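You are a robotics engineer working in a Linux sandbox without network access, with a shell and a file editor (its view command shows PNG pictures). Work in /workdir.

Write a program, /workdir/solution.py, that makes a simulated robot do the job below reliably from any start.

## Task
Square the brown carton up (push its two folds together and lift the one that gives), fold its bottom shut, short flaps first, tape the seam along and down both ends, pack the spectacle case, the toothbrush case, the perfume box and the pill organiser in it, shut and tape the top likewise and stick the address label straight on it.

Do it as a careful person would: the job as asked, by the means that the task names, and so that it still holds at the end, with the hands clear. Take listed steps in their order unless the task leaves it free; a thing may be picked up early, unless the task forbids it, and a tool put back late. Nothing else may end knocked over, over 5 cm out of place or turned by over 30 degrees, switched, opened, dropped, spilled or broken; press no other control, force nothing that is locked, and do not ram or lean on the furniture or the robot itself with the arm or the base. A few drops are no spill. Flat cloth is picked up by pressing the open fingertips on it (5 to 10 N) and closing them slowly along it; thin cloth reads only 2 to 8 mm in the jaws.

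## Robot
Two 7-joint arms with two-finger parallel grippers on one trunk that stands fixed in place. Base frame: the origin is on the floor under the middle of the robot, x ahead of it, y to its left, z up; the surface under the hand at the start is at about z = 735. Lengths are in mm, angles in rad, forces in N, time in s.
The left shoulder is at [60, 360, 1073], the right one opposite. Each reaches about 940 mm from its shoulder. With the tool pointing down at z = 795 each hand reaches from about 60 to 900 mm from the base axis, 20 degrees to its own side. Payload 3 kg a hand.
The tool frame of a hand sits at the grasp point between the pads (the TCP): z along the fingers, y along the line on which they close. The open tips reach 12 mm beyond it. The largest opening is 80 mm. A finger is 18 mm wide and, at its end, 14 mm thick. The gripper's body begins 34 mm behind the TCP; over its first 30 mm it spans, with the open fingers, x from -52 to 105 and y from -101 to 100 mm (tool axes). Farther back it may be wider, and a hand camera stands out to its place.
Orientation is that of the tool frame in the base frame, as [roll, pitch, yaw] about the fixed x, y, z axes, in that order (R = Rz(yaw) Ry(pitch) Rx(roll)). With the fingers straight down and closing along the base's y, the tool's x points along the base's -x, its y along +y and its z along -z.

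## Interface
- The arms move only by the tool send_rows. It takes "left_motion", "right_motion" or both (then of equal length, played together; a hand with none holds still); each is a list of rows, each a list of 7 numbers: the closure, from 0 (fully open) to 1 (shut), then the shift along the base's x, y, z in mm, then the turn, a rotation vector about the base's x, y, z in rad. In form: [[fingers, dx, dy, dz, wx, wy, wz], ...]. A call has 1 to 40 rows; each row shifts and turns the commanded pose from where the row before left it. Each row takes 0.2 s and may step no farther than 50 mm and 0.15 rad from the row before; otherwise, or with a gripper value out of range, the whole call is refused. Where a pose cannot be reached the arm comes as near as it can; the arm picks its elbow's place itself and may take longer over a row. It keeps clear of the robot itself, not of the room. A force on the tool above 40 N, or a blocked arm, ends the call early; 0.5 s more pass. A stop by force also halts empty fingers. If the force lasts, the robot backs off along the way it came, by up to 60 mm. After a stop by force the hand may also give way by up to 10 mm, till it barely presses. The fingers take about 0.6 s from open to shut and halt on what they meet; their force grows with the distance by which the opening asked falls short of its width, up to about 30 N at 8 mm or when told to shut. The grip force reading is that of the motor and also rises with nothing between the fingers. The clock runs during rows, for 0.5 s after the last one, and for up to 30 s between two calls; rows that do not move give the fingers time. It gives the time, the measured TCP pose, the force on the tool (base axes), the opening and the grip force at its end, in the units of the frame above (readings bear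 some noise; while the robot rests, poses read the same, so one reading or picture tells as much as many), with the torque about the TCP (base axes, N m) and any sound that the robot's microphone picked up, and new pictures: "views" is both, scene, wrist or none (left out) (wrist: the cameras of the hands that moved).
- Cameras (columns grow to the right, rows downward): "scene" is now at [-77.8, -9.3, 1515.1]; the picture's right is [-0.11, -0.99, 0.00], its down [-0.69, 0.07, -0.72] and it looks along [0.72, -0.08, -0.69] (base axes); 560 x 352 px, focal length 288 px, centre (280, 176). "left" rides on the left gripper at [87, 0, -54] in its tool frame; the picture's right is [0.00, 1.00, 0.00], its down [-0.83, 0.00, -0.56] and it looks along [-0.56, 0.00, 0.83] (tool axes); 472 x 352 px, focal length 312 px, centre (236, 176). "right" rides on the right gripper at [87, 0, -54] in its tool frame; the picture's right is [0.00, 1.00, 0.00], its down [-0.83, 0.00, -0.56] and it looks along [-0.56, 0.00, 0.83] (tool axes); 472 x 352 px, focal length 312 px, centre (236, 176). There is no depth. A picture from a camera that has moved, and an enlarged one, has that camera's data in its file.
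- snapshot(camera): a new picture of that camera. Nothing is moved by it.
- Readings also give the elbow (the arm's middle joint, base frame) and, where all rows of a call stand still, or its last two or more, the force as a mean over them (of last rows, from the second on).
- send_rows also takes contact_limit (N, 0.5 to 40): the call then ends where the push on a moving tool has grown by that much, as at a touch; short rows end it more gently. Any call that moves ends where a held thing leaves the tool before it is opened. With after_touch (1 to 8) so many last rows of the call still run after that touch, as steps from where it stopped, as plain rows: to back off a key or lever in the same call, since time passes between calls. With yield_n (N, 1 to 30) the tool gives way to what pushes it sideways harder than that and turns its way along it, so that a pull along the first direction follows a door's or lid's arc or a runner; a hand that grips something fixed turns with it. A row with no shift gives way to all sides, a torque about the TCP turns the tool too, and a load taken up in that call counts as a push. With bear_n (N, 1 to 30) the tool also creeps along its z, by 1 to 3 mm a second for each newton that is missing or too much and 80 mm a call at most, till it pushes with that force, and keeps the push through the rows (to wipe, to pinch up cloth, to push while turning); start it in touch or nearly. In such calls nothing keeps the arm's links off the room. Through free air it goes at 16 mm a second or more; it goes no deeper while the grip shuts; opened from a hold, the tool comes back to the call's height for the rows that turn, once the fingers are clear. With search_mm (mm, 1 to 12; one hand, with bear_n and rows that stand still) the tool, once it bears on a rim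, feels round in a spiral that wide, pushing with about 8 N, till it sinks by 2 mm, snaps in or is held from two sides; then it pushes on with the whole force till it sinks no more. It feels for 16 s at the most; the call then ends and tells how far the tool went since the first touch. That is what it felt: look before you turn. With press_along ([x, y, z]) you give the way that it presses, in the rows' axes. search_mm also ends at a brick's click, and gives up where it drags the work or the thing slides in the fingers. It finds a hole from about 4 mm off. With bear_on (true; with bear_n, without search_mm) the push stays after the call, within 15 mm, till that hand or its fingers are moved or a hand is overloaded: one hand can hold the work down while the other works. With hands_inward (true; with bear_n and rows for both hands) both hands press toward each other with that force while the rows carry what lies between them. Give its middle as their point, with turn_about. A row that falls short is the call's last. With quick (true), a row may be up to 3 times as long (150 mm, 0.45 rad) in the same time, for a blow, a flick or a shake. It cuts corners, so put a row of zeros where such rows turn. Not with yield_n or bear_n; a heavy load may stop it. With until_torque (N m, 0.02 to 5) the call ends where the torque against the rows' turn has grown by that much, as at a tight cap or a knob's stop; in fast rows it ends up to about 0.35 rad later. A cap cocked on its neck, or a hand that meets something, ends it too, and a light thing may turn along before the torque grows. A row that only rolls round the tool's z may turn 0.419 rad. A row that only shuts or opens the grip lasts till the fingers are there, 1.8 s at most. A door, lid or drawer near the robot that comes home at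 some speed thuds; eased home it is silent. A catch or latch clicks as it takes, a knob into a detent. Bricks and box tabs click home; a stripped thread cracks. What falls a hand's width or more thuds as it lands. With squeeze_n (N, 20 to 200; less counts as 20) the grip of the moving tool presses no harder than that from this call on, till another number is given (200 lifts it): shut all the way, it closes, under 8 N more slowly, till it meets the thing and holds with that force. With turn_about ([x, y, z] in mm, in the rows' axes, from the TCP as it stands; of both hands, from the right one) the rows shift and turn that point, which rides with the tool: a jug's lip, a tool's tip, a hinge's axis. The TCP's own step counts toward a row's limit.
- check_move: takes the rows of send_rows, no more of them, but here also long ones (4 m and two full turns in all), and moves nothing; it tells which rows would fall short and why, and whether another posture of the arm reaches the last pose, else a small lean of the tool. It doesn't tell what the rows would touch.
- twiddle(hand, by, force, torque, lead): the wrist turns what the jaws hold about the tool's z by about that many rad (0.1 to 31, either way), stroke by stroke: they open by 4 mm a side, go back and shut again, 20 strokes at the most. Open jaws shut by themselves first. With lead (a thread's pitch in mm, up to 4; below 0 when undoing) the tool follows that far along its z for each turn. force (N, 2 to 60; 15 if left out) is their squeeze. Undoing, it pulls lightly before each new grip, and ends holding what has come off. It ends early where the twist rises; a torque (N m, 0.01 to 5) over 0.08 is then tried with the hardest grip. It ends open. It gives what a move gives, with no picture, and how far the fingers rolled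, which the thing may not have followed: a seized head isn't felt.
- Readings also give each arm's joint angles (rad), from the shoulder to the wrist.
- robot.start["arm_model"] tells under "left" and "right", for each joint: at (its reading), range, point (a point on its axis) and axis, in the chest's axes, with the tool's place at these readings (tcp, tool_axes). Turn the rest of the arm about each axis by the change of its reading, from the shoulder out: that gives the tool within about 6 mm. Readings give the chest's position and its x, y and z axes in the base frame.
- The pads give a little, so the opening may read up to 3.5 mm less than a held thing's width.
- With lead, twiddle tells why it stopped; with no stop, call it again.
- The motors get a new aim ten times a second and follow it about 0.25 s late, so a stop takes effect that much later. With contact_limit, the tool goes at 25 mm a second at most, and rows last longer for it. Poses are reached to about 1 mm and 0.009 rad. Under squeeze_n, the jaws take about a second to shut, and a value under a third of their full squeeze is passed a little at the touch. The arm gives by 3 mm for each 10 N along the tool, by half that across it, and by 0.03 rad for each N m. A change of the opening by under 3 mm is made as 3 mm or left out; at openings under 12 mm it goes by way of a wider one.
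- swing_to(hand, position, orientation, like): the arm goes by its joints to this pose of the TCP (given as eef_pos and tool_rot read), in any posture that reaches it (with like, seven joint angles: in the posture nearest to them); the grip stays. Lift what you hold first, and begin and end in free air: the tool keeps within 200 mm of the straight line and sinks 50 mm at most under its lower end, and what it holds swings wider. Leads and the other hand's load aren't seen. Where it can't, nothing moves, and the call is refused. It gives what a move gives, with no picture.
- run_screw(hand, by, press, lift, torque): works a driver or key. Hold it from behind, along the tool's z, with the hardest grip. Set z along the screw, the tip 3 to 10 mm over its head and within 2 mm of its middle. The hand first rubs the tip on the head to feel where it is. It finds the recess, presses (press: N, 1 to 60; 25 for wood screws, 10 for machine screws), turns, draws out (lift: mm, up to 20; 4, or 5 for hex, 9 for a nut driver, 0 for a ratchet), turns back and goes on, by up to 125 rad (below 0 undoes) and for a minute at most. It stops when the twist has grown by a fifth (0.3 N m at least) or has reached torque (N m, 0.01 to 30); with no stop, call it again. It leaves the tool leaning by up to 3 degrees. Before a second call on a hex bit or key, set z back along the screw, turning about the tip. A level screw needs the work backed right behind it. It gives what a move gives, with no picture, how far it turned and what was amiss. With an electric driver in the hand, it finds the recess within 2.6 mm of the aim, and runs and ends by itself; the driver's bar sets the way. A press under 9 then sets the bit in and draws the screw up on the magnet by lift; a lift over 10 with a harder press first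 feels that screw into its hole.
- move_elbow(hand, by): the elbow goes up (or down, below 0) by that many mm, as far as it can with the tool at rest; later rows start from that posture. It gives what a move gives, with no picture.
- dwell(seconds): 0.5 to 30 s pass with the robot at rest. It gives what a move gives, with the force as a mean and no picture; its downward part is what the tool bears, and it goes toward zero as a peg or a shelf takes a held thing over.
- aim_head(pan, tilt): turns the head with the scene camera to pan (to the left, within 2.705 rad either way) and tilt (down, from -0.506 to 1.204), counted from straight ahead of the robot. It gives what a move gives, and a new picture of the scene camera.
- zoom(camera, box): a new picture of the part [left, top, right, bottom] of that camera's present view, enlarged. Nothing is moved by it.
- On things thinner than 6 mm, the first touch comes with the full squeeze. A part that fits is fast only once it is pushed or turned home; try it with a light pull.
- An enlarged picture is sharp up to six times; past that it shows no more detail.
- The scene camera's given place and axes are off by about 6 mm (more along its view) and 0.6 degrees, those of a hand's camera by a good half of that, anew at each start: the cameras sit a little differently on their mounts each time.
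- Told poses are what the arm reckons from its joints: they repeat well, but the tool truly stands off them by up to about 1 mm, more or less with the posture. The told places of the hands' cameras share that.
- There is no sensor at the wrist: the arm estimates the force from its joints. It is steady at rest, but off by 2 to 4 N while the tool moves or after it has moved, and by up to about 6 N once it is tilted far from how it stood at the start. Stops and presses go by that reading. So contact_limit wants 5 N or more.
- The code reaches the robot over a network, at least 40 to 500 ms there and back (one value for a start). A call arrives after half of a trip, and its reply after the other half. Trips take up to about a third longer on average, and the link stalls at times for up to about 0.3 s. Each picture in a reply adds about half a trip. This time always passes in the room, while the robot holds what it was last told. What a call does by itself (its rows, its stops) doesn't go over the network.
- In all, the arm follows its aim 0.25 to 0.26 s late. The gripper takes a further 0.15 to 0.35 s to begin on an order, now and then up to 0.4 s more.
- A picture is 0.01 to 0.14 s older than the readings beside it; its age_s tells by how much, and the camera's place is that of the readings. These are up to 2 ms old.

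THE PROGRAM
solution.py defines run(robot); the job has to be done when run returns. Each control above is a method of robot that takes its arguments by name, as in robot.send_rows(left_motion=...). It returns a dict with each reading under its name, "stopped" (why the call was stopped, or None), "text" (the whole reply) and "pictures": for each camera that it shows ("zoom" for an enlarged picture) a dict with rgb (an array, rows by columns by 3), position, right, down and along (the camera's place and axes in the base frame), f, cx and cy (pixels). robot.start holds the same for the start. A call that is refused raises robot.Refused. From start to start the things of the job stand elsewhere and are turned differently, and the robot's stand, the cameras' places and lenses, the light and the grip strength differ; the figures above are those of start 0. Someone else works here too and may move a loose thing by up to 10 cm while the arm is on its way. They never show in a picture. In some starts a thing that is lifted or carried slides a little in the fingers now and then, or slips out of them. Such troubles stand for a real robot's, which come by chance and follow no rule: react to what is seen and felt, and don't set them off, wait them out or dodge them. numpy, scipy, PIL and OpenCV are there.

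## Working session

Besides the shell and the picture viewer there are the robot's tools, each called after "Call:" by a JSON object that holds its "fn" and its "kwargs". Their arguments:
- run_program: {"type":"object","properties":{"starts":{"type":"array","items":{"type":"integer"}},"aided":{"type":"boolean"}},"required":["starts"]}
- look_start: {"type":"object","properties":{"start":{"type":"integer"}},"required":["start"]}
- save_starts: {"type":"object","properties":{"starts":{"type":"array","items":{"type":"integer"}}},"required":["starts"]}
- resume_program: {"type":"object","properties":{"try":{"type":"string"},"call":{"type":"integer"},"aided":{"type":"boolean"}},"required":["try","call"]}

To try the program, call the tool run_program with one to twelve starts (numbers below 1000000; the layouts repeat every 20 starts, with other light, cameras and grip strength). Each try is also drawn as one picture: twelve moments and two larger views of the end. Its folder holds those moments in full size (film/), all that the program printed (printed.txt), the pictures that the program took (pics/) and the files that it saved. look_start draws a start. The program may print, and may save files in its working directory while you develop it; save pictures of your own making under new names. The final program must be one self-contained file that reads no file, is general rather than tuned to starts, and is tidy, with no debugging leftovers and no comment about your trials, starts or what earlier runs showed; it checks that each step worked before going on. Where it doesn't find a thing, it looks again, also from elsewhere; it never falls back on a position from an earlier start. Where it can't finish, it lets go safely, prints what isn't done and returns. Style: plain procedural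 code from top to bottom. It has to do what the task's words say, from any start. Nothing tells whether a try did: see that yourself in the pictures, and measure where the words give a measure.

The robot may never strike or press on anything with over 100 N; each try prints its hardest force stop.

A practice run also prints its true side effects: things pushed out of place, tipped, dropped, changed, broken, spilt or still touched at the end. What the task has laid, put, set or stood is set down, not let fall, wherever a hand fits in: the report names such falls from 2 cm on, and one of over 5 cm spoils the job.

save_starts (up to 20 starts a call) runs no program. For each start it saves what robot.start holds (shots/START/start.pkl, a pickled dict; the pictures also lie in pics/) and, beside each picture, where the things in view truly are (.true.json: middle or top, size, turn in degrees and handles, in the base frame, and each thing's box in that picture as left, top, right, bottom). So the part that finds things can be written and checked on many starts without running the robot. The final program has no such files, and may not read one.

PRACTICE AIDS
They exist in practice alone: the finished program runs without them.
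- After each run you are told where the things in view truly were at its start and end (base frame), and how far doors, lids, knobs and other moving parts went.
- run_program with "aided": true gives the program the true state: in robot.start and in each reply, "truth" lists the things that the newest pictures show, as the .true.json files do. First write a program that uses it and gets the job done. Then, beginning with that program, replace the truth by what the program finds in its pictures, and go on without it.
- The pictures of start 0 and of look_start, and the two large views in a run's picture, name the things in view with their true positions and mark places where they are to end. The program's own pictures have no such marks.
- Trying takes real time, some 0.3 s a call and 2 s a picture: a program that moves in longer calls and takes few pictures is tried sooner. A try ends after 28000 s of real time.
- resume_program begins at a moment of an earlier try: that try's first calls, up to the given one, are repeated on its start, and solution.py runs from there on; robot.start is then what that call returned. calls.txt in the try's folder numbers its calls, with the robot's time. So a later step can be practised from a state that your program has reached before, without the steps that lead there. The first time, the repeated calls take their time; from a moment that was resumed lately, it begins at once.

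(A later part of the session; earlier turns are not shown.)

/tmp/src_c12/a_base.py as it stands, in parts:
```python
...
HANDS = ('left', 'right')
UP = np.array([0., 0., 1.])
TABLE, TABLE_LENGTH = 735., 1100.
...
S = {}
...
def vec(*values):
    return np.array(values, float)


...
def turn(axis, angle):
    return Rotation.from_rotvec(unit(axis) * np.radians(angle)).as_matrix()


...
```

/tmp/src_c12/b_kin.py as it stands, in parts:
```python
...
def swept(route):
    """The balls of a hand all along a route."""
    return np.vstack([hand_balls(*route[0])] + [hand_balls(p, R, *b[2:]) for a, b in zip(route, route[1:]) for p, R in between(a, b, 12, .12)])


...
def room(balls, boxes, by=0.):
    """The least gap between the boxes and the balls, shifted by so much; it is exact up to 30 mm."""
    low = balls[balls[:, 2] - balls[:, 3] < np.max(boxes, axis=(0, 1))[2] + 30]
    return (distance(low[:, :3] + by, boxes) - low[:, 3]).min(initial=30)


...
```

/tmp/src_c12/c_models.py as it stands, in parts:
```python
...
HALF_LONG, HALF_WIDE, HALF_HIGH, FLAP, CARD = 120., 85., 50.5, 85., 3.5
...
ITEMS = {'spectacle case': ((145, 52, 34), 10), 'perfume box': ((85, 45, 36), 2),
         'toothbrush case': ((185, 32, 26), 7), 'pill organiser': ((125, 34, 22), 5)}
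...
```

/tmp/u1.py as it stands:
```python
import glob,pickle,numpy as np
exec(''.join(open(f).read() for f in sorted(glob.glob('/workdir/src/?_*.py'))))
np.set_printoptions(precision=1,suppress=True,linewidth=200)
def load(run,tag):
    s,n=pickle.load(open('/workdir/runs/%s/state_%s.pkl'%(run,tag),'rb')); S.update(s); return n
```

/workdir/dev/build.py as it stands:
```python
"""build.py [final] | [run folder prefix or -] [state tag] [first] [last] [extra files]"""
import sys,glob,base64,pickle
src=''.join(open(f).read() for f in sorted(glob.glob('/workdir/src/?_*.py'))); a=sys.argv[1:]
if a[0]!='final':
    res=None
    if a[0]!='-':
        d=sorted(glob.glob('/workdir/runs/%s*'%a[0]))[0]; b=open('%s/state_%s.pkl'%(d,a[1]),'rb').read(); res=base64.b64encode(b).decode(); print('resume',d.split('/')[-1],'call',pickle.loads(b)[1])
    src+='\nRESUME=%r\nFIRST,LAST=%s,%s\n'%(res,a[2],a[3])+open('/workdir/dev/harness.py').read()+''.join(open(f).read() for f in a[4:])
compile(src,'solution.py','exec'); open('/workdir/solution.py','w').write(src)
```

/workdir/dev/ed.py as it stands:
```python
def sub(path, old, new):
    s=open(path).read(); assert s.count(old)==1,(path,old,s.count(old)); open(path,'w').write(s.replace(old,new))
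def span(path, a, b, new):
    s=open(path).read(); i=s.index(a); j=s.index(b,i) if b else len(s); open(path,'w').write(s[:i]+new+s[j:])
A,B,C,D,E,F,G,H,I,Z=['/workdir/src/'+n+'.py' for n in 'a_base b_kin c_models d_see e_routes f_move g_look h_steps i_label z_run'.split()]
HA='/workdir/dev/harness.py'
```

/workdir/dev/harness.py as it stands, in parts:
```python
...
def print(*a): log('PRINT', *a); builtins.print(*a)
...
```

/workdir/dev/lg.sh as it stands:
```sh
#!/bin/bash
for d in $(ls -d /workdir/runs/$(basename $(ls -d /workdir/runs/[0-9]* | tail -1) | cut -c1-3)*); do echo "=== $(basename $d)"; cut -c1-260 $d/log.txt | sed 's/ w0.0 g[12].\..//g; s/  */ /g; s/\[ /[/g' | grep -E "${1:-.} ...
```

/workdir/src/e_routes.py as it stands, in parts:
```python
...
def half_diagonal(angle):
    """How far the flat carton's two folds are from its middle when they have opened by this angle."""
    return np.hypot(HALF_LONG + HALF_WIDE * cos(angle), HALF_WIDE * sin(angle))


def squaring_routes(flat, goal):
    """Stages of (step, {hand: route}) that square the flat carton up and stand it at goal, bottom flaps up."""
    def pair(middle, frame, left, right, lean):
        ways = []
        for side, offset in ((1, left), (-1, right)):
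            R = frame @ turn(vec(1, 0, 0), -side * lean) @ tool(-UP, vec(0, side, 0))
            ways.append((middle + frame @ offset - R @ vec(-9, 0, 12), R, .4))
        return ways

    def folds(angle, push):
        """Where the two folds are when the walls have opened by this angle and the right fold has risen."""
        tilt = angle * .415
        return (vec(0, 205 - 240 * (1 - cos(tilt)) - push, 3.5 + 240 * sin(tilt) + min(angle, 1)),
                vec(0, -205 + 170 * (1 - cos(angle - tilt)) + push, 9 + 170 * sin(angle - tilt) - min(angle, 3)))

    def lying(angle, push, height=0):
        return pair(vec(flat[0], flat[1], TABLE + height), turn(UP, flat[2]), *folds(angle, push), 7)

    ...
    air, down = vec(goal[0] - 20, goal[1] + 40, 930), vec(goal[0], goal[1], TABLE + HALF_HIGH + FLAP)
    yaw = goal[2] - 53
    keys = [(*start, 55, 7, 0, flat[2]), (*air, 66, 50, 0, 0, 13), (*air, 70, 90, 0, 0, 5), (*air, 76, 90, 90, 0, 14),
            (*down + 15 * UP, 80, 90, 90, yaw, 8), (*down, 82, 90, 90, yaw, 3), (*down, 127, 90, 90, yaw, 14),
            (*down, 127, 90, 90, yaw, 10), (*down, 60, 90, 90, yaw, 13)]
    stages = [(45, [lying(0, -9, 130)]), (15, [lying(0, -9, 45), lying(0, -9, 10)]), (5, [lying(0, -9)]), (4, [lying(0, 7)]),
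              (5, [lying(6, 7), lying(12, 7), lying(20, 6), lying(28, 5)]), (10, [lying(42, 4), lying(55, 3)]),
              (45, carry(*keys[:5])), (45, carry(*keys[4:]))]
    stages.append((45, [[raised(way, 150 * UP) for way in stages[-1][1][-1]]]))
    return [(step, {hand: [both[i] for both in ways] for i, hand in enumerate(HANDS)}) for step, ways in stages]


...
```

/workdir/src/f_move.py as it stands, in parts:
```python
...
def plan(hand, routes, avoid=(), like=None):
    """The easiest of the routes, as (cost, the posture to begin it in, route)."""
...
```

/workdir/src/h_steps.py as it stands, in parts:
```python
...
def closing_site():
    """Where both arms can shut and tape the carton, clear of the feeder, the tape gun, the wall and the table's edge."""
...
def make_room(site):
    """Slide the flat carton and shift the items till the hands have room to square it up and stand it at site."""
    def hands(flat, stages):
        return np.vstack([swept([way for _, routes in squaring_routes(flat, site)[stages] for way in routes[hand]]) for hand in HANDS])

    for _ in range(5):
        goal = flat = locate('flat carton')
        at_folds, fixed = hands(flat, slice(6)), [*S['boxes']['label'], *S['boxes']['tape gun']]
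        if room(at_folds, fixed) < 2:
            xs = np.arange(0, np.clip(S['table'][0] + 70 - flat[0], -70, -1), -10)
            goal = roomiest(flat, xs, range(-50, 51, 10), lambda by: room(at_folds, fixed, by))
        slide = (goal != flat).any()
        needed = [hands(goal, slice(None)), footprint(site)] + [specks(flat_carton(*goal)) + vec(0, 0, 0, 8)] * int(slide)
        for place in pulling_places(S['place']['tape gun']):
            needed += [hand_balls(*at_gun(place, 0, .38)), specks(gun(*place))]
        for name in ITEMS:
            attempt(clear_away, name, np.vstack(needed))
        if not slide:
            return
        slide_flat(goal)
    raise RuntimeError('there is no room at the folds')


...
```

View /workdir/m.png

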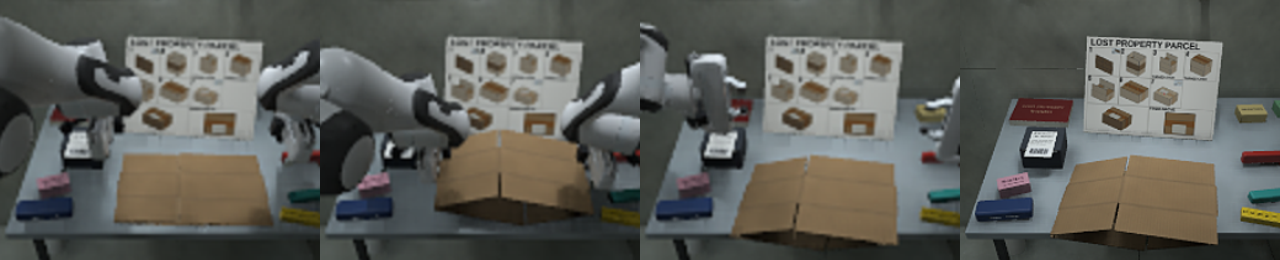

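```bash
cd /workdir; python3 - <<'E'
exec(open('/workdir/dev/ed.py').read())
span(E,"    def lying(angle, push, height=0):","    stages.append((45, [[raised",'''    def lying(angle, push, lean=7, height=0):
        return pair(vec(flat[0], flat[1], TABLE + height), turn(UP, flat[2]), *folds(angle, push), lean)

    def carried(x, y, z, angle, lean, roll, yaw):
        half = half_diagonal(angle) - 2
        return pair(vec(x, y, z), turn(UP, yaw) @ turn(vec(0, 1, 0), roll), vec(0, half, 0), vec(0, -half, 0), lean)

    def carry(*keys):
        return [carried(*key) for a, (*b, rows) in zip(keys, keys[1:]) for key in np.linspace(a[:7], b, rows + 1)[1:]]

    start = vec(flat[0], flat[1], TABLE) + turn(UP, flat[2]) @ sum(folds(80, 2)) / 2
    air, down = vec(goal[0] - 10, goal[1] + 20, 940), vec(goal[0], goal[1], TABLE + HALF_HIGH + FLAP)
    yaw = goal[2] - 53
    keys = [(*start, 80, 84, 0, flat[2]), (*start + 25 * UP, 81, 90, 0, flat[2], 3), (*air, 83, 90, 0, 0, 9), (*air, 88, 90, 90, 0, 14),
            (*down + 15 * UP, 91, 90, 90, yaw, 8), (*down, 92, 90, 90, yaw, 3), (*down, 127, 90, 90, yaw, 14),
            (*down, 127, 90, 90, yaw, 10), (*down, 60, 90, 90, yaw, 13)]
    stages = [(45, [lying(0, -9, 7, 130)]), (15, [lying(0, -9, 7, 45), lying(0, -9, 7, 10)]), (5, [lying(0, -9)]), (4, [lying(0, 7)]),
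              (5, [lying(6, 7), lying(12, 7), lying(20, 6), lying(28, 5)]), (10, [lying(42, 4), lying(55, 3)]),
              (45, [lying(*key) for key in (*np.linspace((57, 3, 11), (77, 2, 50), 10), *np.linspace((77, 2, 57), (80, 2, 84), 5))]),
              (45, carry(*keys[:5])), (45, carry(*keys[4:]))]
''')
sub(H,"hands(flat, slice(6))","hands(flat, slice(7))")
E
cat > /tmp/u5.py <<'E'
exec(open('/tmp/u1.py').read())
for run in sorted(glob.glob('/workdir/runs/09[13]*'))+sorted(glob.glob('/workdir/runs/08[89]*')):
    run=run.split('/')[-1]
    try: load(run,1)
    except Exception: continue
    site=vec(*closing_site()[:2],64); flat=S['place']['flat carton']
    st=squaring_routes(flat,site); r={h:[w for _,x in st for w in x[h]] for h in HANDS}
    fixed=[*S['boxes']['label'],*S['boxes']['tape gun']]; items=[S['boxes'][n][0] for n in ITEMS]
    b=lambda s: np.vstack([swept([w for _,x in st[s] for w in x[h]]) for h in HANDS])
    print(run,flat,np.array([plan(h,[r[h]])[0] for h in HANDS]),np.array([room(b(s),x) for x in (fixed,items) for s in (slice(6),slice(6,7),slice(7,None))]),'low %.0f'%(b(slice(6,8))[:,2]-b(slice(6,8))[:,3]-TABLE).min())
E
python3 /tmp/u5.py
```

```text
091_start40 [ 689.9 -114.2   -8.8] [0.7 0.6] [-10.5  30.   26.4  -4.9  -1.8  -5.5] low 24
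091_start44 [701.6 -24.2  -1.6] [0.6 0.8] [30.  30.  12.8 10.4  9.4  5.9] low 24
091_start45 [659.6 -26.5   1.2] [0.5 0.7] [30.  30.  30.   8.1 30.  17.8] low 24
091_start47 [ 735.8 -132.9   -0.2] [0.7 0.7] [ 6.5 30.  30.  -9.4 -5.8 -3.4] low 24
091_start48 [ 752.5 -107.1    1.2] [0.7 0.8] [13.5 30.  30.   4.9 -5.8 -3.4] low 24
091_start55 [ 750.  -123.9    4.8] [0.7 0.9] [30.  30.  30.   9.9 10.5  9. ] low 24
093_start49 [735.7 -31.2  -0.1] [0.6 0.8] [ 8.  30.  30.  10.4 14.8 -5.1] low 24
093_start50 [ 695.9 -101.2    4.5] [0.6 0.8] [30.  30.  30.  -0.6 -1.7  2.6] low 24
093_start51 [686.1 -34.    3.3] [0.5 0.7] [10.9 30.  30.   4.5 -5.5 -2.6] low 24
093_start54 [ 708.7 -112.4   -2.8] [0.8 0.7] [ 4.2 14.3 30.  10.4 17.8 16.9] low 24
093_start56 [735.9 -32.3  -0.2] [0.6 0.8] [ 7.4 30.  30.  10.4 15.5 -5.5] low 24
093_start57 [691.6 -44.9  14.8] [0.5 0.9] [21.8 30.  30.  -7.1 12.8 -2.9] low 24
093_start58 [704.6 -61.8  14.5] [0.5 1. ] [22.9 30.  30.  12.4  3.4 -5.5] low 24
093_start59 [ 713.7 -161.1   -5.9] [0.7 0.7] [30.  30.  30.   1.3 28.8 -5.5] low 24
088_start1 [701.1 -31.9   7.8] [0.5 0.8] [  9.4  30.   30.  -13.6  -1.2  -5.5] low 24
088_start2 [717.  -67.7  13. ] [0.5 0.8] [30.  30.  30.   0.9 -1.8 -2.5] low 24
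088_start3 [737.8 -31.5  -0.1] [0.6 0.8] [ 9.3 30.  30.  -4.9 -5.8 -5.5] low 24
089_start12 [730.4 -28.1  -5.8] [2.1 0.7] [-18.6 -13.8  -7.   16.6  30.    7.7] low 24
089_start13 [ 737.1 -232.8   -0.3] [0.7 0.8] [ 7.8 30.  30.  11.5 30.  -5.5] low 24
089_start15 [ 750.1 -124.3    4.7] [0.6 0.9] [30.  30.  30.  10.2  9.9 11.7] low 24
089_start6 [721.7 -95.2  14.2] [0.5 0.9] [30.  30.  30.  -1.8  2.6 -5.2] low 24
```

```bash
cd /workdir; python3 - <<'E'
exec(open('/workdir/dev/ed.py').read())
s=open(E).read().replace('vec(0, 205 - 240','vec(-8, 205 - 240').replace('vec(0, -205 + 170','vec(-8, -205 + 170').replace('vec(0, half, 0), vec(0, -half, 0)','vec(-8, half, 0), vec(-8, -half, 0)').replace('R, .4))','R, .48))'); open(E,'w').write(s)
sub(E,"@ sum(folds(80, 2)) / 2","@ (sum(folds(88, 2)) / 2 * vec(0, 1, 1))")
span(E,"    keys = [(*start","            (*down, 127, 90, 90, yaw, 10)",'''    keys = [(*start, 88, 78, 0, flat[2]), (*start + 20 * UP, 89, 90, 0, flat[2], 3), (*air, 90, 90, 0, 0, 9), (*air, 94, 90, 90, 0, 14),
            (*down + 15 * UP, 97, 90, 90, yaw, 8), (*down, 98, 90, 90, yaw, 3), (*down, 127, 90, 90, yaw, 12),
''')
sub(E,"(77, 2, 50), 10), *np.linspace((77, 2, 57), (80, 2, 84), 5)","(85, 2, 50), 12), *np.linspace((86, 2, 57), (88, 2, 78), 4)")
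sub(E,"goal[1] + 20, 940)","goal[1] + 20, 950)")
E
python3 /tmp/u5.py | awk '{$2=$3=$4="";print}' | cut -c1-120; python3 dev/build.py - - 0 2 dev/g7.py; sed -i 's/875 < S/860 < S/' dev/g7.py; python3 dev/build.py - - 0 2 dev/g7.py
```

```text
091_start40    -8.8] [0.6 0.6] [ -2.8 30. 28.8 -15.4 16.8 2.5] low 42
091_start44    [0.5 0.7] [30. 30. 16. 10.4 21.9 13.2] low 42
091_start45    [0.5 0.7] [30. 30. 30. 3.8 30. 23.4] low 42
091_start47    -0.2] [0.6 0.7] [ 9.4 30. 30. -11.2 14.8 11.1] low 42
091_start48    1.2] [0.6 0.8] [17.7 30. 30. -2.2 14.8 10.5] low 42
091_start55    4.8] [0.6 0.8] [30. 30. 30. 9. 28.8 14.3] low 42
093_start49    [0.6 0.7] [ 9.4 30. 30. 10.4 24. 2.8] low 42
093_start50    4.5] [0.5 0.7] [30. 30. 30. -0.8 17.2 10.6] low 42
093_start51    [0.5 0.7] [14. 30. 30. -0.3 15.8 10.6] low 42
093_start54    -2.8] [0.6 0.6] [ 4.2 27.1 30. 10.4 28.3 21.3] low 42
093_start56    [0.6 0.7] [ 9.4 30. 30. 10.4 24.3 2.5] low 42
093_start57    [0.5 0.8] [21.2 30. 30. -7.3 21.1 4.4] low 42
093_start58    [0.5 0.9] [28.1 30. 30. 12.4 20.8 2.5] low 42
093_start59    -5.9] [0.7 0.6] [30. 30. 30. -2. 30. 2.5] low 42
088_start1    [0.5 0.8] [ 9.4 30. 30. -8.9 16.5 2.5] low 42
088_start2    ] [0.5 0.8] [30. 30. 30. -6.5 16.5 4.8] low 42
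088_start3    [0.6 0.7] [ 9.4 30. 30. -10. 14.8 2.5] low 42
089_start12    [0.6 0.7] [-18.6 -3.5 1.1 14.9 30. 13.1] low 42
089_start13    -0.3] [0.7 0.7] [ 9.4 30. 30. 10.7 30. 2.5] low 42
089_start15    4.7] [0.6 0.8] [30. 30. 30. 9.2 28.3 16.7] low 42
089_start6    [0.5 0.8] [30. 30. 30. 4.5 21.8 2.7] low 42
```

Call:
{"fn": "run_program", "kwargs": {"starts": [44,50,54,55,45,48], "aided": true}}

```text
start 44: the program ran to its end; ended at 82 s after 59 calls; force stops 0; side effects: none; picture: runs/108_start44/film.png
truly, at the start (base frame, mm): brown carton middle [705.0, 61.0, 737.0], turned -91.0 degrees; spectacle case middle [610.0, 357.0, 752.0], turned -79.0 degrees; brown carton inside top [660.0, 62.0, 823.0], turned -91.0 degrees; toothbrush case middle [692.0, -372.0, 748.0], turned -92.0 degrees; perfume box middle [723.0, 288.0, 753.0], turned -150.0 degrees; pill organiser middle [628.0, -419.0, 746.0], turned -95.0 degrees; address label middle [882.0, 314.0, 810.0], turned -84.0 degrees; brown carton back bottom flap middle [607.0, -107.0, 747.0], turned to 0.0 degrees (shut 90.0, open 0.0); brown carton back wall middle [701.0, -109.0, 747.0], turned to 178.0 degrees (shut 90.0, open 0.0); brown carton front bottom flap middle [611.0, 63.0, 737.0], turned to 0.0 degrees (shut 90.0, open 0.0); brown carton left bottom flap middle [616.0, 98.0, 744.0], turned to 0.0 degrees (shut 90.0, open 0.0); brown carton back top flap middle [795.0, -111.0, 747.0], turned to 0.0 degrees (shut 90.0, open 0.0); brown carton left wall middle [706.0, 96.0, 744.0], turned to 2.0 degrees (shut 90.0, open 0.0); brown carton front top flap middle [799.0, 59.0, 737.0], turned to 0.0 degrees (shut 90.0, open 0.0); brown carton left top flap middle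 [796.0, 94.0, 744.0], turned to 0.0 degrees (shut 90.0, open 0.0)
truly, at the end (base frame, mm): brown carton middle [663.0, 60.0, 871.0], turned -142.0 degrees; spectacle case middle [610.0, 357.0, 752.0], turned -79.0 degrees; brown carton inside top [717.0, -8.0, 916.0], turned -142.0 degrees; toothbrush case middle [692.0, -372.0, 748.0], turned -92.0 degrees; perfume box middle [723.0, 288.0, 753.0], turned -150.0 degrees; pill organiser middle [628.0, -419.0, 746.0], turned -95.0 degrees; address label middle [882.0, 314.0, 810.0], turned -84.0 degrees
truly, parts that move: brown carton back bottom flap turns from 90 (shut) to 0 (open) degrees: 0 at the start, 0 to 0 on the way, -0 at the end; brown carton back wall turns from 90 (shut) to 0 (open) degrees: 178 at the start, 89.4 to 178 on the way, 115.9 at the end; brown carton front bottom flap turns from 90 (shut) to 0 (open) degrees: 0 at the start, 0 to 0 on the way, 0 at the end; brown carton left bottom flap turns from 90 (shut) to 0 (open) degrees: 0 at the start, 0 to 0.1 on the way, 0.1 at the end; brown carton back top flap turns from 90 (shut) to 0 (open) degrees: 0 at the start, 0 to 0.4 on the way, 0.4 at the end; brown carton left wall turns from 90 (shut) to 0 (open) degrees: 2 at the start, 2 to 90.6 on the way, 64.1 at the end; brown carton front top flap turns from 90 (shut) to 0 (open) degrees: 0 at the start, 0 to 0.9 on the way, 0.6 at the end; brown carton left top flap turns from 90 (shut) to 0 (open) degrees: 0 at the start, 0 to 0 on the way, -0 at the end

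start 50: the program ran to its end; ended at 113 s after 78 calls; force stops 0; side effects: none; picture: runs/108_start50/film.png
truly, at the start (base frame, mm): brown carton middle [691.0, -17.0, 737.0], turned -85.0 degrees; spectacle case middle [685.0, 354.0, 752.0], turned 160.0 degrees; brown carton inside top [647.0, -21.0, 823.0], turned -85.0 degrees; toothbrush case middle [740.0, -427.0, 748.0], turned -84.0 degrees; perfume box middle [740.0, 189.0, 753.0], turned 49.0 degrees; pill organiser middle [671.0, -442.0, 746.0], turned -92.0 degrees; address label middle [901.0, 306.0, 810.0], turned -96.0 degrees; brown carton back bottom flap middle [611.0, -194.0, 747.0], turned to 0.0 degrees (shut 90.0, open 0.0); brown carton back wall middle [705.0, -187.0, 747.0], turned to 178.0 degrees (shut 90.0, open 0.0); brown carton front bottom flap middle [597.0, -25.0, 737.0], turned to 0.0 degrees (shut 90.0, open 0.0); brown carton left bottom flap middle [598.0, 10.0, 744.0], turned to 0.0 degrees (shut 90.0, open 0.0); brown carton back top flap middle [798.0, -179.0, 747.0], turned to 0.0 degrees (shut 90.0, open 0.0); brown carton left wall middle [688.0, 18.0, 744.0], turned to 2.0 degrees (shut 90.0, open 0.0); brown carton front top flap middle [784.0, -10.0, 737.0], turned to 0.0 degrees (shut 90.0, open 0.0); brown carton left top flap middle [778.0, 25.0, 744.0], turned to 0.0 degrees (shut 90.0, open 0.0)
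truly, at the end (base frame, mm): brown carton middle [603.0, -57.0, 871.0], turned -129.0 degrees; spectacle case middle [685.0, 354.0, 752.0], turned 160.0 degrees; brown carton inside top [670.0, -112.0, 916.0], turned -129.0 degrees; toothbrush case middle [738.0, -457.0, 748.0], turned -84.0 degrees; perfume box middle [740.0, 189.0, 753.0], turned 49.0 degrees; pill organiser middle [671.0, -442.0, 746.0], turned -92.0 degrees; address label middle [901.0, 306.0, 810.0], turned -96.0 degrees; brown carton right bottom flap middle [570.0, -225.0, 961.0], turned to -0.0 degrees (shut 90.0, open 0.0)
truly, parts that move: brown carton back bottom flap turns from 90 (shut) to 0 (open) degrees: 0 at the start, 0 to 0 on the way, 0 at the end; brown carton back wall turns from 90 (shut) to 0 (open) degrees: 178 at the start, 89.2 to 178 on the way, 109.7 at the end; brown carton front bottom flap turns from 90 (shut) to 0 (open) degrees: 0 at the start, 0 to 0 on the way, -0 at the end; brown carton left bottom flap turns from 90 (shut) to 0 (open) degrees: 0 at the start, 0 to 0 on the way, 0 at the end; brown carton back top flap turns from 90 (shut) to 0 (open) degrees: 0 at the start, 0 to 0.3 on the way, 0.3 at the end; brown carton left wall turns from 90 (shut) to 0 (open) degrees: 2 at the start, 2 to 90.8 on the way, 70.3 at the end; brown carton front top flap turns from 90 (shut) to 0 (open) degrees: 0 at the start, 0 to 0 on the way, 0 at the end; brown carton left top flap turns from 90 (shut) to 0 (open) degrees: 0 at the start, 0 to 0 on the way, 0 at the end

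start 54: the program ran to its end; ended at 87 s after 61 calls; force stops 0; side effects: none; picture: runs/108_start54/film.png
truly, at the start (base frame, mm): brown carton middle [713.0, -28.0, 737.0], turned -93.0 degrees; spectacle case middle [615.0, 276.0, 752.0], turned 95.0 degrees; brown carton inside top [668.0, -26.0, 823.0], turned -93.0 degrees; toothbrush case middle [673.0, -465.0, 748.0], turned -82.0 degrees; perfume box middle [703.0, 228.0, 753.0], turned -72.0 degrees; pill organiser middle [591.0, -396.0, 746.0], turned 77.0 degrees; address label middle [814.0, 200.0, 810.0], turned -93.0 degrees; brown carton right bottom flap middle [613.0, -228.0, 740.0], turned to -0.0 degrees (shut 90.0, open 0.0); brown carton back bottom flap middle [611.0, -193.0, 747.0], turned to 0.0 degrees (shut 90.0, open 0.0); brown carton right wall middle [703.0, -233.0, 740.0], turned to 2.0 degrees (shut 90.0, open 0.0); brown carton back wall middle [705.0, -197.0, 747.0], turned to 178.0 degrees (shut 90.0, open 0.0); brown carton back top flap middle [798.0, -202.0, 747.0], turned to 0.0 degrees (shut 90.0, open 0.0); red tape gun middle [831.0, -539.0, 764.0], turned -87.0 degrees; brown carton left bottom flap middle [625.0, 12.0, 744.0], turned to 0.0 degrees (shut 90.0, open 0.0); brown carton front bottom flap middle [619.0, -23.0, 737.0], turned to 0.0 degrees (shut 90.0, open 0.0); brown carton left wall middle [714.0, 7.0, 744.0], turned to 2.0 degrees (shut 90.0, open 0.0)
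truly, at the end (base frame, mm): brown carton middle [561.0, -91.0, 871.0], turned -99.0 degrees; spectacle case middle [615.0, 276.0, 752.0], turned 95.0 degrees; brown carton inside top [647.0, -105.0, 916.0], turned -99.0 degrees; toothbrush case middle [673.0, -465.0, 748.0], turned -82.0 degrees; perfume box middle [703.0, 228.0, 753.0], turned -72.0 degrees; pill organiser middle [591.0, -396.0, 746.0], turned 77.0 degrees; address label middle [814.0, 200.0, 810.0], turned -93.0 degrees; brown carton right bottom flap middle [628.0, -218.0, 961.0], turned to -0.0 degrees (shut 90.0, open 0.0)
truly, parts that move: brown carton right bottom flap turns from 90 (shut) to 0 (open) degrees: -0 at the start, -0 to -0 on the way, -0 at the end; brown carton back bottom flap turns from 90 (shut) to 0 (open) degrees: 0 at the start, 0 to 0.1 on the way, 0.1 at the end; brown carton right wall turns from 90 (shut) to 0 (open) degrees: 2 at the start, 2 to 94.7 on the way, 94.7 at the end; brown carton back wall turns from 90 (shut) to 0 (open) degrees: 178 at the start, 85.3 to 178 on the way, 85.3 at the end; brown carton back top flap turns from 90 (shut) to 0 (open) degrees: 0 at the start, 0 to 0.4 on the way, 0.4 at the end; brown carton left bottom flap turns from 90 (shut) to 0 (open) degrees: 0 at the start, 0 to 0 on the way, 0 at the end; brown carton front bottom flap turns from 90 (shut) to 0 (open) degrees: 0 at the start, -0.1 to 0 on the way, -0.1 at the end; brown carton left wall turns from 90 (shut) to 0 (open) degrees: 2 at the start, 2 to 94.7 on the way, 94.7 at the end

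start 55: the program ran to its end; ended at 119 s after 77 calls; force stops 0; side effects: none; picture: runs/108_start55/film.png
truly, at the start (base frame, mm): spectacle case middle [770.0, 271.0, 752.0], turned 172.0 degrees; brown carton inside top [699.0, -43.0, 823.0], turned -85.0 degrees; toothbrush case middle [809.0, -458.0, 748.0], turned -89.0 degrees; perfume box middle [840.0, 164.0, 753.0], turned 66.0 degrees; pill organiser middle [714.0, -547.0, 746.0], turned -65.0 degrees; address label middle [947.0, 223.0, 810.0], turned -72.0 degrees; brown carton back bottom flap middle [665.0, -216.0, 747.0], turned to 0.0 degrees (shut 90.0, open 0.0); brown carton back wall middle [759.0, -208.0, 747.0], turned to 178.0 degrees (shut 90.0, open 0.0); brown carton front bottom flap middle [650.0, -47.0, 737.0], turned to 0.0 degrees (shut 90.0, open 0.0); brown carton left bottom flap middle [651.0, -12.0, 744.0], turned to 0.0 degrees (shut 90.0, open 0.0); brown carton back top flap middle [852.0, -200.0, 747.0], turned to 0.0 degrees (shut 90.0, open 0.0); brown carton left wall middle [741.0, -4.0, 744.0], turned to 2.0 degrees (shut 90.0, open 0.0); brown carton front top flap middle [837.0, -31.0, 737.0], turned to 0.0 degrees (shut 90.0, open 0.0)
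truly, at the end (base frame, mm): brown carton middle [648.0, 13.0, 871.0], turned -117.0 degrees; spectacle case middle [770.0, 271.0, 752.0], turned 172.0 degrees; brown carton inside top [726.0, -27.0, 916.0], turned -117.0 degrees; toothbrush case middle [767.0, -459.0, 748.0], turned -90.0 degrees; perfume box middle [840.0, 164.0, 753.0], turned 66.0 degrees; pill organiser middle [714.0, -547.0, 746.0], turned -65.0 degrees; address label middle [947.0, 223.0, 810.0], turned -72.0 degrees
truly, parts that move: brown carton back bottom flap turns from 90 (shut) to 0 (open) degrees: 0 at the start, 0 to 0 on the way, 0 at the end; brown carton back wall turns from 90 (shut) to 0 (open) degrees: 178 at the start, 79.7 to 178 on the way, 90 at the end; brown carton front bottom flap turns from 90 (shut) to 0 (open) degrees: 0 at the start, 0 to 0 on the way, -0 at the end; brown carton left bottom flap turns from 90 (shut) to 0 (open) degrees: 0 at the start, 0 to 0 on the way, 0 at the end; brown carton back top flap turns from 90 (shut) to 0 (open) degrees: 0 at the start, 0 to 0.2 on the way, 0.2 at the end; brown carton left wall turns from 90 (shut) to 0 (open) degrees: 2 at the start, 2 to 100.3 on the way, 90 at the end; brown carton front top flap turns from 90 (shut) to 0 (open) degrees: 0 at the start, 0 to 0.3 on the way, 0.3 at the end; brown carton left top flap turns from 90 (shut) to 0 (open) degrees: 0 at the start, 0 to 0 on the way, 0 at the end

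start 45: the program ran to its end; ended at 95 s after 61 calls; force stops 0; side effects: none; picture: runs/108_start45/film.png
truly, at the start (base frame, mm): brown carton middle [659.0, 58.0, 737.0], turned -89.0 degrees; spectacle case middle [626.0, 357.0, 752.0], turned -88.0 degrees; brown carton inside top [614.0, 57.0, 823.0], turned -89.0 degrees; toothbrush case middle [686.0, -412.0, 748.0], turned 80.0 degrees; perfume box middle [719.0, 303.0, 753.0], turned -91.0 degrees; pill organiser middle [605.0, -299.0, 746.0], turned -81.0 degrees; address label middle [820.0, 357.0, 810.0], turned -109.0 degrees; brown carton back wall middle [663.0, -111.0, 747.0], turned to 178.0 degrees (shut 90.0, open 0.0); brown carton back bottom flap middle [569.0, -114.0, 747.0], turned to 0.0 degrees (shut 90.0, open 0.0); brown carton back top flap middle [756.0, -109.0, 747.0], turned to 0.0 degrees (shut 90.0, open 0.0); brown carton left bottom flap middle [568.0, 92.0, 744.0], turned to 0.0 degrees (shut 90.0, open 0.0); brown carton left wall middle [658.0, 93.0, 744.0], turned to 2.0 degrees (shut 90.0, open 0.0); brown carton front bottom flap middle [565.0, 56.0, 737.0], turned to 0.0 degrees (shut 90.0, open 0.0); brown carton left top flap middle [748.0, 95.0, 744.0], turned to 0.0 degrees (shut 90.0, open 0.0); brown carton front top flap middle [753.0, 60.0, 737.0], turned to 0.0 degrees (shut 90.0, open 0.0); label feeder middle [844.0, 349.0, 772.0], turned -109.0 degrees
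truly, at the end (base frame, mm): brown carton middle [603.0, 10.0, 871.0], turned -116.0 degrees; spectacle case middle [626.0, 357.0, 752.0], turned -88.0 degrees; brown carton inside top [681.0, -27.0, 916.0], turned -116.0 degrees; toothbrush case middle [686.0, -412.0, 748.0], turned 80.0 degrees; perfume box middle [719.0, 303.0, 753.0], turned -91.0 degrees; pill organiser middle [605.0, -299.0, 746.0], turned -81.0 degrees; address label middle [820.0, 357.0, 810.0], turned -109.0 degrees
truly, parts that move: brown carton back wall turns from 90 (shut) to 0 (open) degrees: 178 at the start, 79.9 to 178 on the way, 87.9 at the end; brown carton back bottom flap turns from 90 (shut) to 0 (open) degrees: 0 at the start, 0 to 0 on the way, 0 at the end; brown carton back top flap turns from 90 (shut) to 0 (open) degrees: 0 at the start, -0.2 to 0 on the way, -0.2 at the end; brown carton left bottom flap turns from 90 (shut) to 0 (open) degrees: 0 at the start, 0 to 0 on the way, 0 at the end; brown carton left wall turns from 90 (shut) to 0 (open) degrees: 2 at the start, 2 to 100.1 on the way, 92.1 at the end; brown carton front bottom flap turns from 90 (shut) to 0 (open) degrees: 0 at the start, 0 to 0 on the way, -0 at the end; brown carton left top flap turns from 90 (shut) to 0 (open) degrees: 0 at the start, 0 to 0 on the way, 0 at the end; brown carton front top flap turns from 90 (shut) to 0 (open) degrees: 0 at the start, -0.2 to 0 on the way, -0.2 at the end

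start 48: the program ran to its end; ended at 109 s after 77 calls; force stops 0; side effects: none; picture: runs/108_start48/film.png
truly, at the start (base frame, mm): brown carton middle [750.0, -22.0, 737.0], turned -89.0 degrees; spectacle case middle [754.0, 335.0, 752.0], turned -20.0 degrees; brown carton inside top [706.0, -23.0, 823.0], turned -89.0 degrees; toothbrush case middle [756.0, -414.0, 748.0], turned -89.0 degrees; perfume box middle [745.0, 177.0, 753.0], turned -102.0 degrees; pill organiser middle [652.0, -378.0, 746.0], turned -102.0 degrees; address label middle [908.0, 299.0, 810.0], turned -73.0 degrees; brown carton back bottom flap middle [660.0, -194.0, 747.0], turned to 0.0 degrees (shut 90.0, open 0.0); brown carton right bottom flap middle [665.0, -229.0, 740.0], turned to -0.0 degrees (shut 90.0, open 0.0); brown carton front bottom flap middle [656.0, -24.0, 737.0], turned to 0.0 degrees (shut 90.0, open 0.0); brown carton left bottom flap middle [659.0, 11.0, 744.0], turned to 0.0 degrees (shut 90.0, open 0.0); brown carton back wall middle [754.0, -191.0, 747.0], turned to 178.0 degrees (shut 90.0, open 0.0); brown carton left wall middle [749.0, 13.0, 744.0], turned to 2.0 degrees (shut 90.0, open 0.0); brown carton back top flap middle [848.0, -189.0, 747.0], turned to 0.0 degrees (shut 90.0, open 0.0); brown carton left top flap middle [839.0, 16.0, 744.0], turned to 0.0 degrees (shut 90.0, open 0.0)
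truly, at the end (base frame, mm): brown carton middle [628.0, -40.0, 871.0], turned -115.0 degrees; spectacle case middle [754.0, 335.0, 752.0], turned -20.0 degrees; brown carton inside top [707.0, -77.0, 916.0], turned -115.0 degrees; toothbrush case middle [756.0, -455.0, 748.0], turned -90.0 degrees; perfume box middle [745.0, 177.0, 753.0], turned -102.0 degrees; pill organiser middle [652.0, -378.0, 746.0], turned -102.0 degrees; address label middle [908.0, 299.0, 810.0], turned -73.0 degrees
truly, parts that move: brown carton back bottom flap turns from 90 (shut) to 0 (open) degrees: 0 at the start, 0 to 0 on the way, 0 at the end; brown carton right bottom flap turns from 90 (shut) to 0 (open) degrees: -0 at the start, -0 to -0 on the way, -0 at the end; brown carton front bottom flap turns from 90 (shut) to 0 (open) degrees: 0 at the start, 0 to 0 on the way, -0 at the end; brown carton left bottom flap turns from 90 (shut) to 0 (open) degrees: 0 at the start, 0 to 0 on the way, 0 at the end; brown carton back wall turns from 90 (shut) to 0 (open) degrees: 178 at the start, 79.7 to 178 on the way, 89.9 at the end; brown carton left wall turns from 90 (shut) to 0 (open) degrees: 2 at the start, 2 to 100.3 on the way, 90.1 at the end; brown carton back top flap turns from 90 (shut) to 0 (open) degrees: 0 at the start, 0 to 0 on the way, -0 at the end; brown carton left top flap turns from 90 (shut) to 0 (open) degrees: 0 at the start, 0 to 0 on the way, 0 at the end
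```

```bash
cd /workdir; dev/lg.sh 'drift|\] carton|FAIL|PRINT|MISS'
```

```text
=== 108_start44
[52] drift left -7.9 [-0.2 0.3] right -6.7 [0.1 -0. ] open [90.6] Fy 4.4
[54] drift left -21.9 [-0.4 0.2] right -23.3 [-0.1 0.4] open [63.8] Fy -4.7
[56] drift left -7.8 [-0.2 0.3] right -7.8 [-0. 0.1] open [64.1] Fy -5.1
=== 108_start45
[54] drift left -8.7 [-0. 0.1] right -7.8 [0.2 -0.1] open [90.0] Fy 5.9
[56] drift left -9.9 [1. -0.1] right -10.4 [1. 0.2] open [100.0] Fy -3.2
[58] drift left -8.3 [-0.1 -0.1] right -8.5 [-0.1 0.1] open [92.1] Fy -4.1
=== 108_start48
[70] drift left -7.2 [0.1 -0.1] right -7.7 [0.1 0.2] open [89.8] Fy 5.7
[72] drift left -8.7 [3.7 -0.2] right -9.7 [3.7 0.2] open [100.3] Fy 2.5
[74] drift left -7.7 [0.1 -0.1] right -8.5 [-0.1 0.2] open [90.1] Fy -1.6
=== 108_start50
[71] drift left -9.1 [-0.1 -0.1] right -8.8 [0.4 0.1] open [90.8] Fy -1.4
[73] drift left -21.7 [0. -0.1] right -23.1 [0.2 0.1] open [66.4] Fy -4.9
[75] drift left -6.9 [0. -0.1] right -7.3 [0.1 0.2] open [70.3] Fy -6.5
=== 108_start54
[54] drift left -8.5 [-0.1 0.1] right -8.2 [0.6 -0.1] open [90.0] Fy 3.6
[56] drift left -15.7 [-4.4 1.7] right -9.8 [-4.1 -1.1] open [92.0] Fy 2.1
[58] drift left -8.1 [-0.1 0.4] right -7.6 [0.1 0.1] open [94.7] Fy -1.3
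=== 108_start55
[70] drift left -6.9 [-0. -0.] right -6.2 [0.2 -0. ] open [89.6] Fy 3.9
[72] drift left -10.2 [5.4 0.2] right -9.4 [5.4 -0.1] open [100.3] Fy 3.3
[74] drift left -8.0 [0.2 -0. ] right -8.0 [0.1 0.1] open [90.0] Fy -2.1
```

```bash
cd /workdir; ls; wc src/*; diff -r src /tmp/src_c12 | head -200
```

```text
__pycache__
dev
m.png
pics
runs
shots
solution.py
src
start0
   99   462  3163 src/a_base.py
  113   869  5465 src/b_kin.py
   77   673  4179 src/c_models.py
  199  1334 10276 src/d_see.py
  226  2038 12827 src/e_routes.py
  228  1137  9170 src/f_move.py
  142   878  6809 src/g_look.py
  564  3108 25033 src/h_steps.py
   91   523  3909 src/i_label.py
   27   172  1404 src/z_run.py
 1766 11194 82235 total
diff -r src/e_routes.py /tmp/src_c12/e_routes.py
30c30
<             ways.append((middle + frame @ offset - R @ vec(-9, 0, 12), R, .48))
---
>             ways.append((middle + frame @ offset - R @ vec(-9, 0, 12), R, .45))
36,37c36,37
<         return (vec(-8, 205 - 240 * (1 - cos(tilt)) - push, 3.5 + 240 * sin(tilt) + min(angle, 1)),
<                 vec(-8, -205 + 170 * (1 - cos(angle - tilt)) + push, 9 + 170 * sin(angle - tilt) - min(angle, 3)))
---
>         return (vec(-12, 205 - 240 * (1 - cos(tilt)) - push, 3.5 + 240 * sin(tilt) + min(angle, 1)),
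>                 vec(-12, -205 + 170 * (1 - cos(angle - tilt)) + push, 9 + 170 * sin(angle - tilt) - min(angle, 3)))
39,40c39,40
<     def lying(angle, push, lean=7, height=0):
<         return pair(vec(flat[0], flat[1], TABLE + height), turn(UP, flat[2]), *folds(angle, push), lean)
---
>     def lying(angle, push, height=0):
>         return pair(vec(flat[0], flat[1], TABLE + height), turn(UP, flat[2]), *folds(angle, push), 7)
44c44
<         return pair(vec(x, y, z), turn(UP, yaw) @ turn(vec(0, 1, 0), roll), vec(-8, half, 0), vec(-8, -half, 0), lean)
---
>         return pair(vec(x, y, z), turn(UP, yaw) @ turn(vec(0, 1, 0), roll), vec(-12, half, 0), vec(-12, -half, 0), lean)
46,50c46,47
<     def carry(*keys):
<         return [carried(*key) for a, (*b, rows) in zip(keys, keys[1:]) for key in np.linspace(a[:7], b, rows + 1)[1:]]
< 
<     start = vec(flat[0], flat[1], TABLE) + turn(UP, flat[2]) @ (sum(folds(88, 2)) / 2 * vec(0, 1, 1))
<     air, down = vec(goal[0] - 10, goal[1] + 20, 950), vec(goal[0], goal[1], TABLE + HALF_HIGH + FLAP)
---
>     start = vec(flat[0], flat[1], TABLE) + turn(UP, flat[2]) @ (sum(folds(60, 3)) / 2 * vec(0, 1, 1))
>     air, down = vec(goal[0] - 50, goal[1] + 40, 950), vec(goal[0], goal[1], TABLE + HALF_HIGH + FLAP + .5)
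52,58c49,55
<     keys = [(*start, 88, 78, 0, flat[2]), (*start + 20 * UP, 89, 90, 0, flat[2], 3), (*air, 90, 90, 0, 0, 9), (*air, 94, 90, 90, 0, 14),
<             (*down + 15 * UP, 97, 90, 90, yaw, 8), (*down, 98, 90, 90, yaw, 3), (*down, 127, 90, 90, yaw, 12),
<             (*down, 127, 90, 90, yaw, 10), (*down, 60, 90, 90, yaw, 13)]
<     stages = [(45, [lying(0, -9, 7, 130)]), (15, [lying(0, -9, 7, 45), lying(0, -9, 7, 10)]), (5, [lying(0, -9)]), (4, [lying(0, 7)]),
<               (5, [lying(6, 7), lying(12, 7), lying(20, 6), lying(28, 5)]), (10, [lying(42, 4), lying(55, 3)]),
<               (45, [lying(*key) for key in (*np.linspace((57, 3, 11), (85, 2, 50), 12), *np.linspace((86, 2, 57), (88, 2, 78), 4))]),
<               (45, carry(*keys[:5])), (45, carry(*keys[4:]))]
---
>     keys = np.array([(*start, 60, 7, 0, flat[2]), (*(start + air)[:2] / 2, 940, 75, 50, 0, flat[2] / 2),
>                      (*air, 85, 90, 0, 0), (*air, 95, 90, 90, 0), (*down + 26 * UP, 126, 90, 90, yaw),
>                      (*down, 126, 90, 90, yaw), (*down, 60, 90, 90, yaw)])
>     stages = [(45, [lying(0, -9, 130)]), (15, [lying(0, -9, 45), lying(0, -9, 10)]), (5, [lying(0, -9)]), (4, [lying(0, 7)]),
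>               (5, [lying(6, 7), lying(12, 7), lying(20, 6), lying(28, 5)]), (10, [lying(45, 4), lying(60, 3)])]
>     for a, b, n in zip(keys, keys[1:], (16, 12, 20, 14, 5, 20)):
>         stages.append((45, [carried(*key) for key in np.linspace(a, b, n + 1)[1:]]))
65,66c62,63
<     def fold(place, opened, gap, height):
<         out = heading(place[2] + 35 - shear * .37)[0] * (1 if hand == 'left' else -1)
---
>     def fold(place, opened, height):
>         out = heading(place[2] + 35 - shear / 3)[0] * (1 if hand == 'left' else -1)
68c65
<         return tip_at(middle + out * (half_diagonal(opened) + gap), -out * cos(15) - UP * sin(15), UP, .72)
---
>         return tip_at(middle + out * half_diagonal(opened), -out * cos(15) - UP * sin(15), UP, .72)
70,71c67,68
<     return ([fold(place, 90 - shear, 35, 150), fold(place, 90 - shear, 35, 0), fold(place, 110, 0, 0)]
<             + [fold(goal, angle, 0, 0), fold(goal, 90, 35, 0), fold(goal, 90, 35, 150)])
---
>     return ([fold(place, 55 - shear, 150), fold(place, 55 - shear, 0), fold(place, 110, 0)]
>             + [fold(goal, angle, 0), fold(goal, 55, 0), fold(goal, 55, 150)])
89,90c86,87
< def dragging_routes(place, shear, goal, upright):
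<     """Routes that pinch one of the two flaps that stand up and drag the carton to goal, clear of the table's edge."""
---
> def dragging_routes(place, goal, upright, flaps):
>     """Routes that pinch one of the flaps (0 to 3, standing up) and drag the carton to goal, clear of the table's edge."""
93c90
<     for side in (1, -1):
---
>     for flap in flaps:
98,100c95,97
<             if upright:
<                 return at(side * (HALF_LONG + CARD / 2), 0, 60 + height), tool(-UP, w), closure
<             return at(-side * HALF_WIDE * sin(shear), side * (HALF_WIDE * cos(shear) + CARD / 2), 67 + height), tool(-UP, u), closure
---
>             if flap % 2:
>                 return at((2 - flap) * (HALF_LONG + CARD / 2), 0, 60 + height), tool(-UP, w), closure
>             return at(0, (1 - flap) * (HALF_WIDE + CARD / 2), 67 + height), tool(-UP, u), closure
diff -r src/g_look.py /tmp/src_c12/g_look.py
121,122c121
<         shears = (0, 25, 50) if wide and flaps == OPEN else (0,)
<         start = search(model, [(*place, *flaps, shear) for place in starts + [guess] * wide for shear in shears], 'carton', views)[0]
---
>         start = search(model, [(*place, *flaps, 0) for place in starts + [guess] * wide], 'carton', views)[0]
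diff -r src/h_steps.py /tmp/src_c12/h_steps.py
162c162
<         at_folds, fixed = hands(flat, slice(7)), [*S['boxes']['label'], *S['boxes']['tape gun']]
---
>         at_folds, fixed = hands(flat, slice(6)), [*S['boxes']['label'], *S['boxes']['tape gun']]
195a196
>     measure_carton(OPEN)
208c209
<     """Push the folds together once more where the carton has sprung back too far."""
---
>     """Push the folds together once more where the carton has sprung back too far or stands askew."""
211,212c212,213
<         place, _ = drag(S['site'], OPEN, 30)
<         if S['shear'] < 5:
---
>         place, _ = measure_carton(OPEN)
>         if S['shear'] < 5 and np.linalg.norm((place - S['site']) * vec(1, 1, 3)) < 45:
242c243
<         routes = dragging_routes(place, S['shear'], goal, S['upright'])
---
>         routes = dragging_routes(place, goal, S['upright'], (1, 3) if S['upright'] else (0, 2))
```

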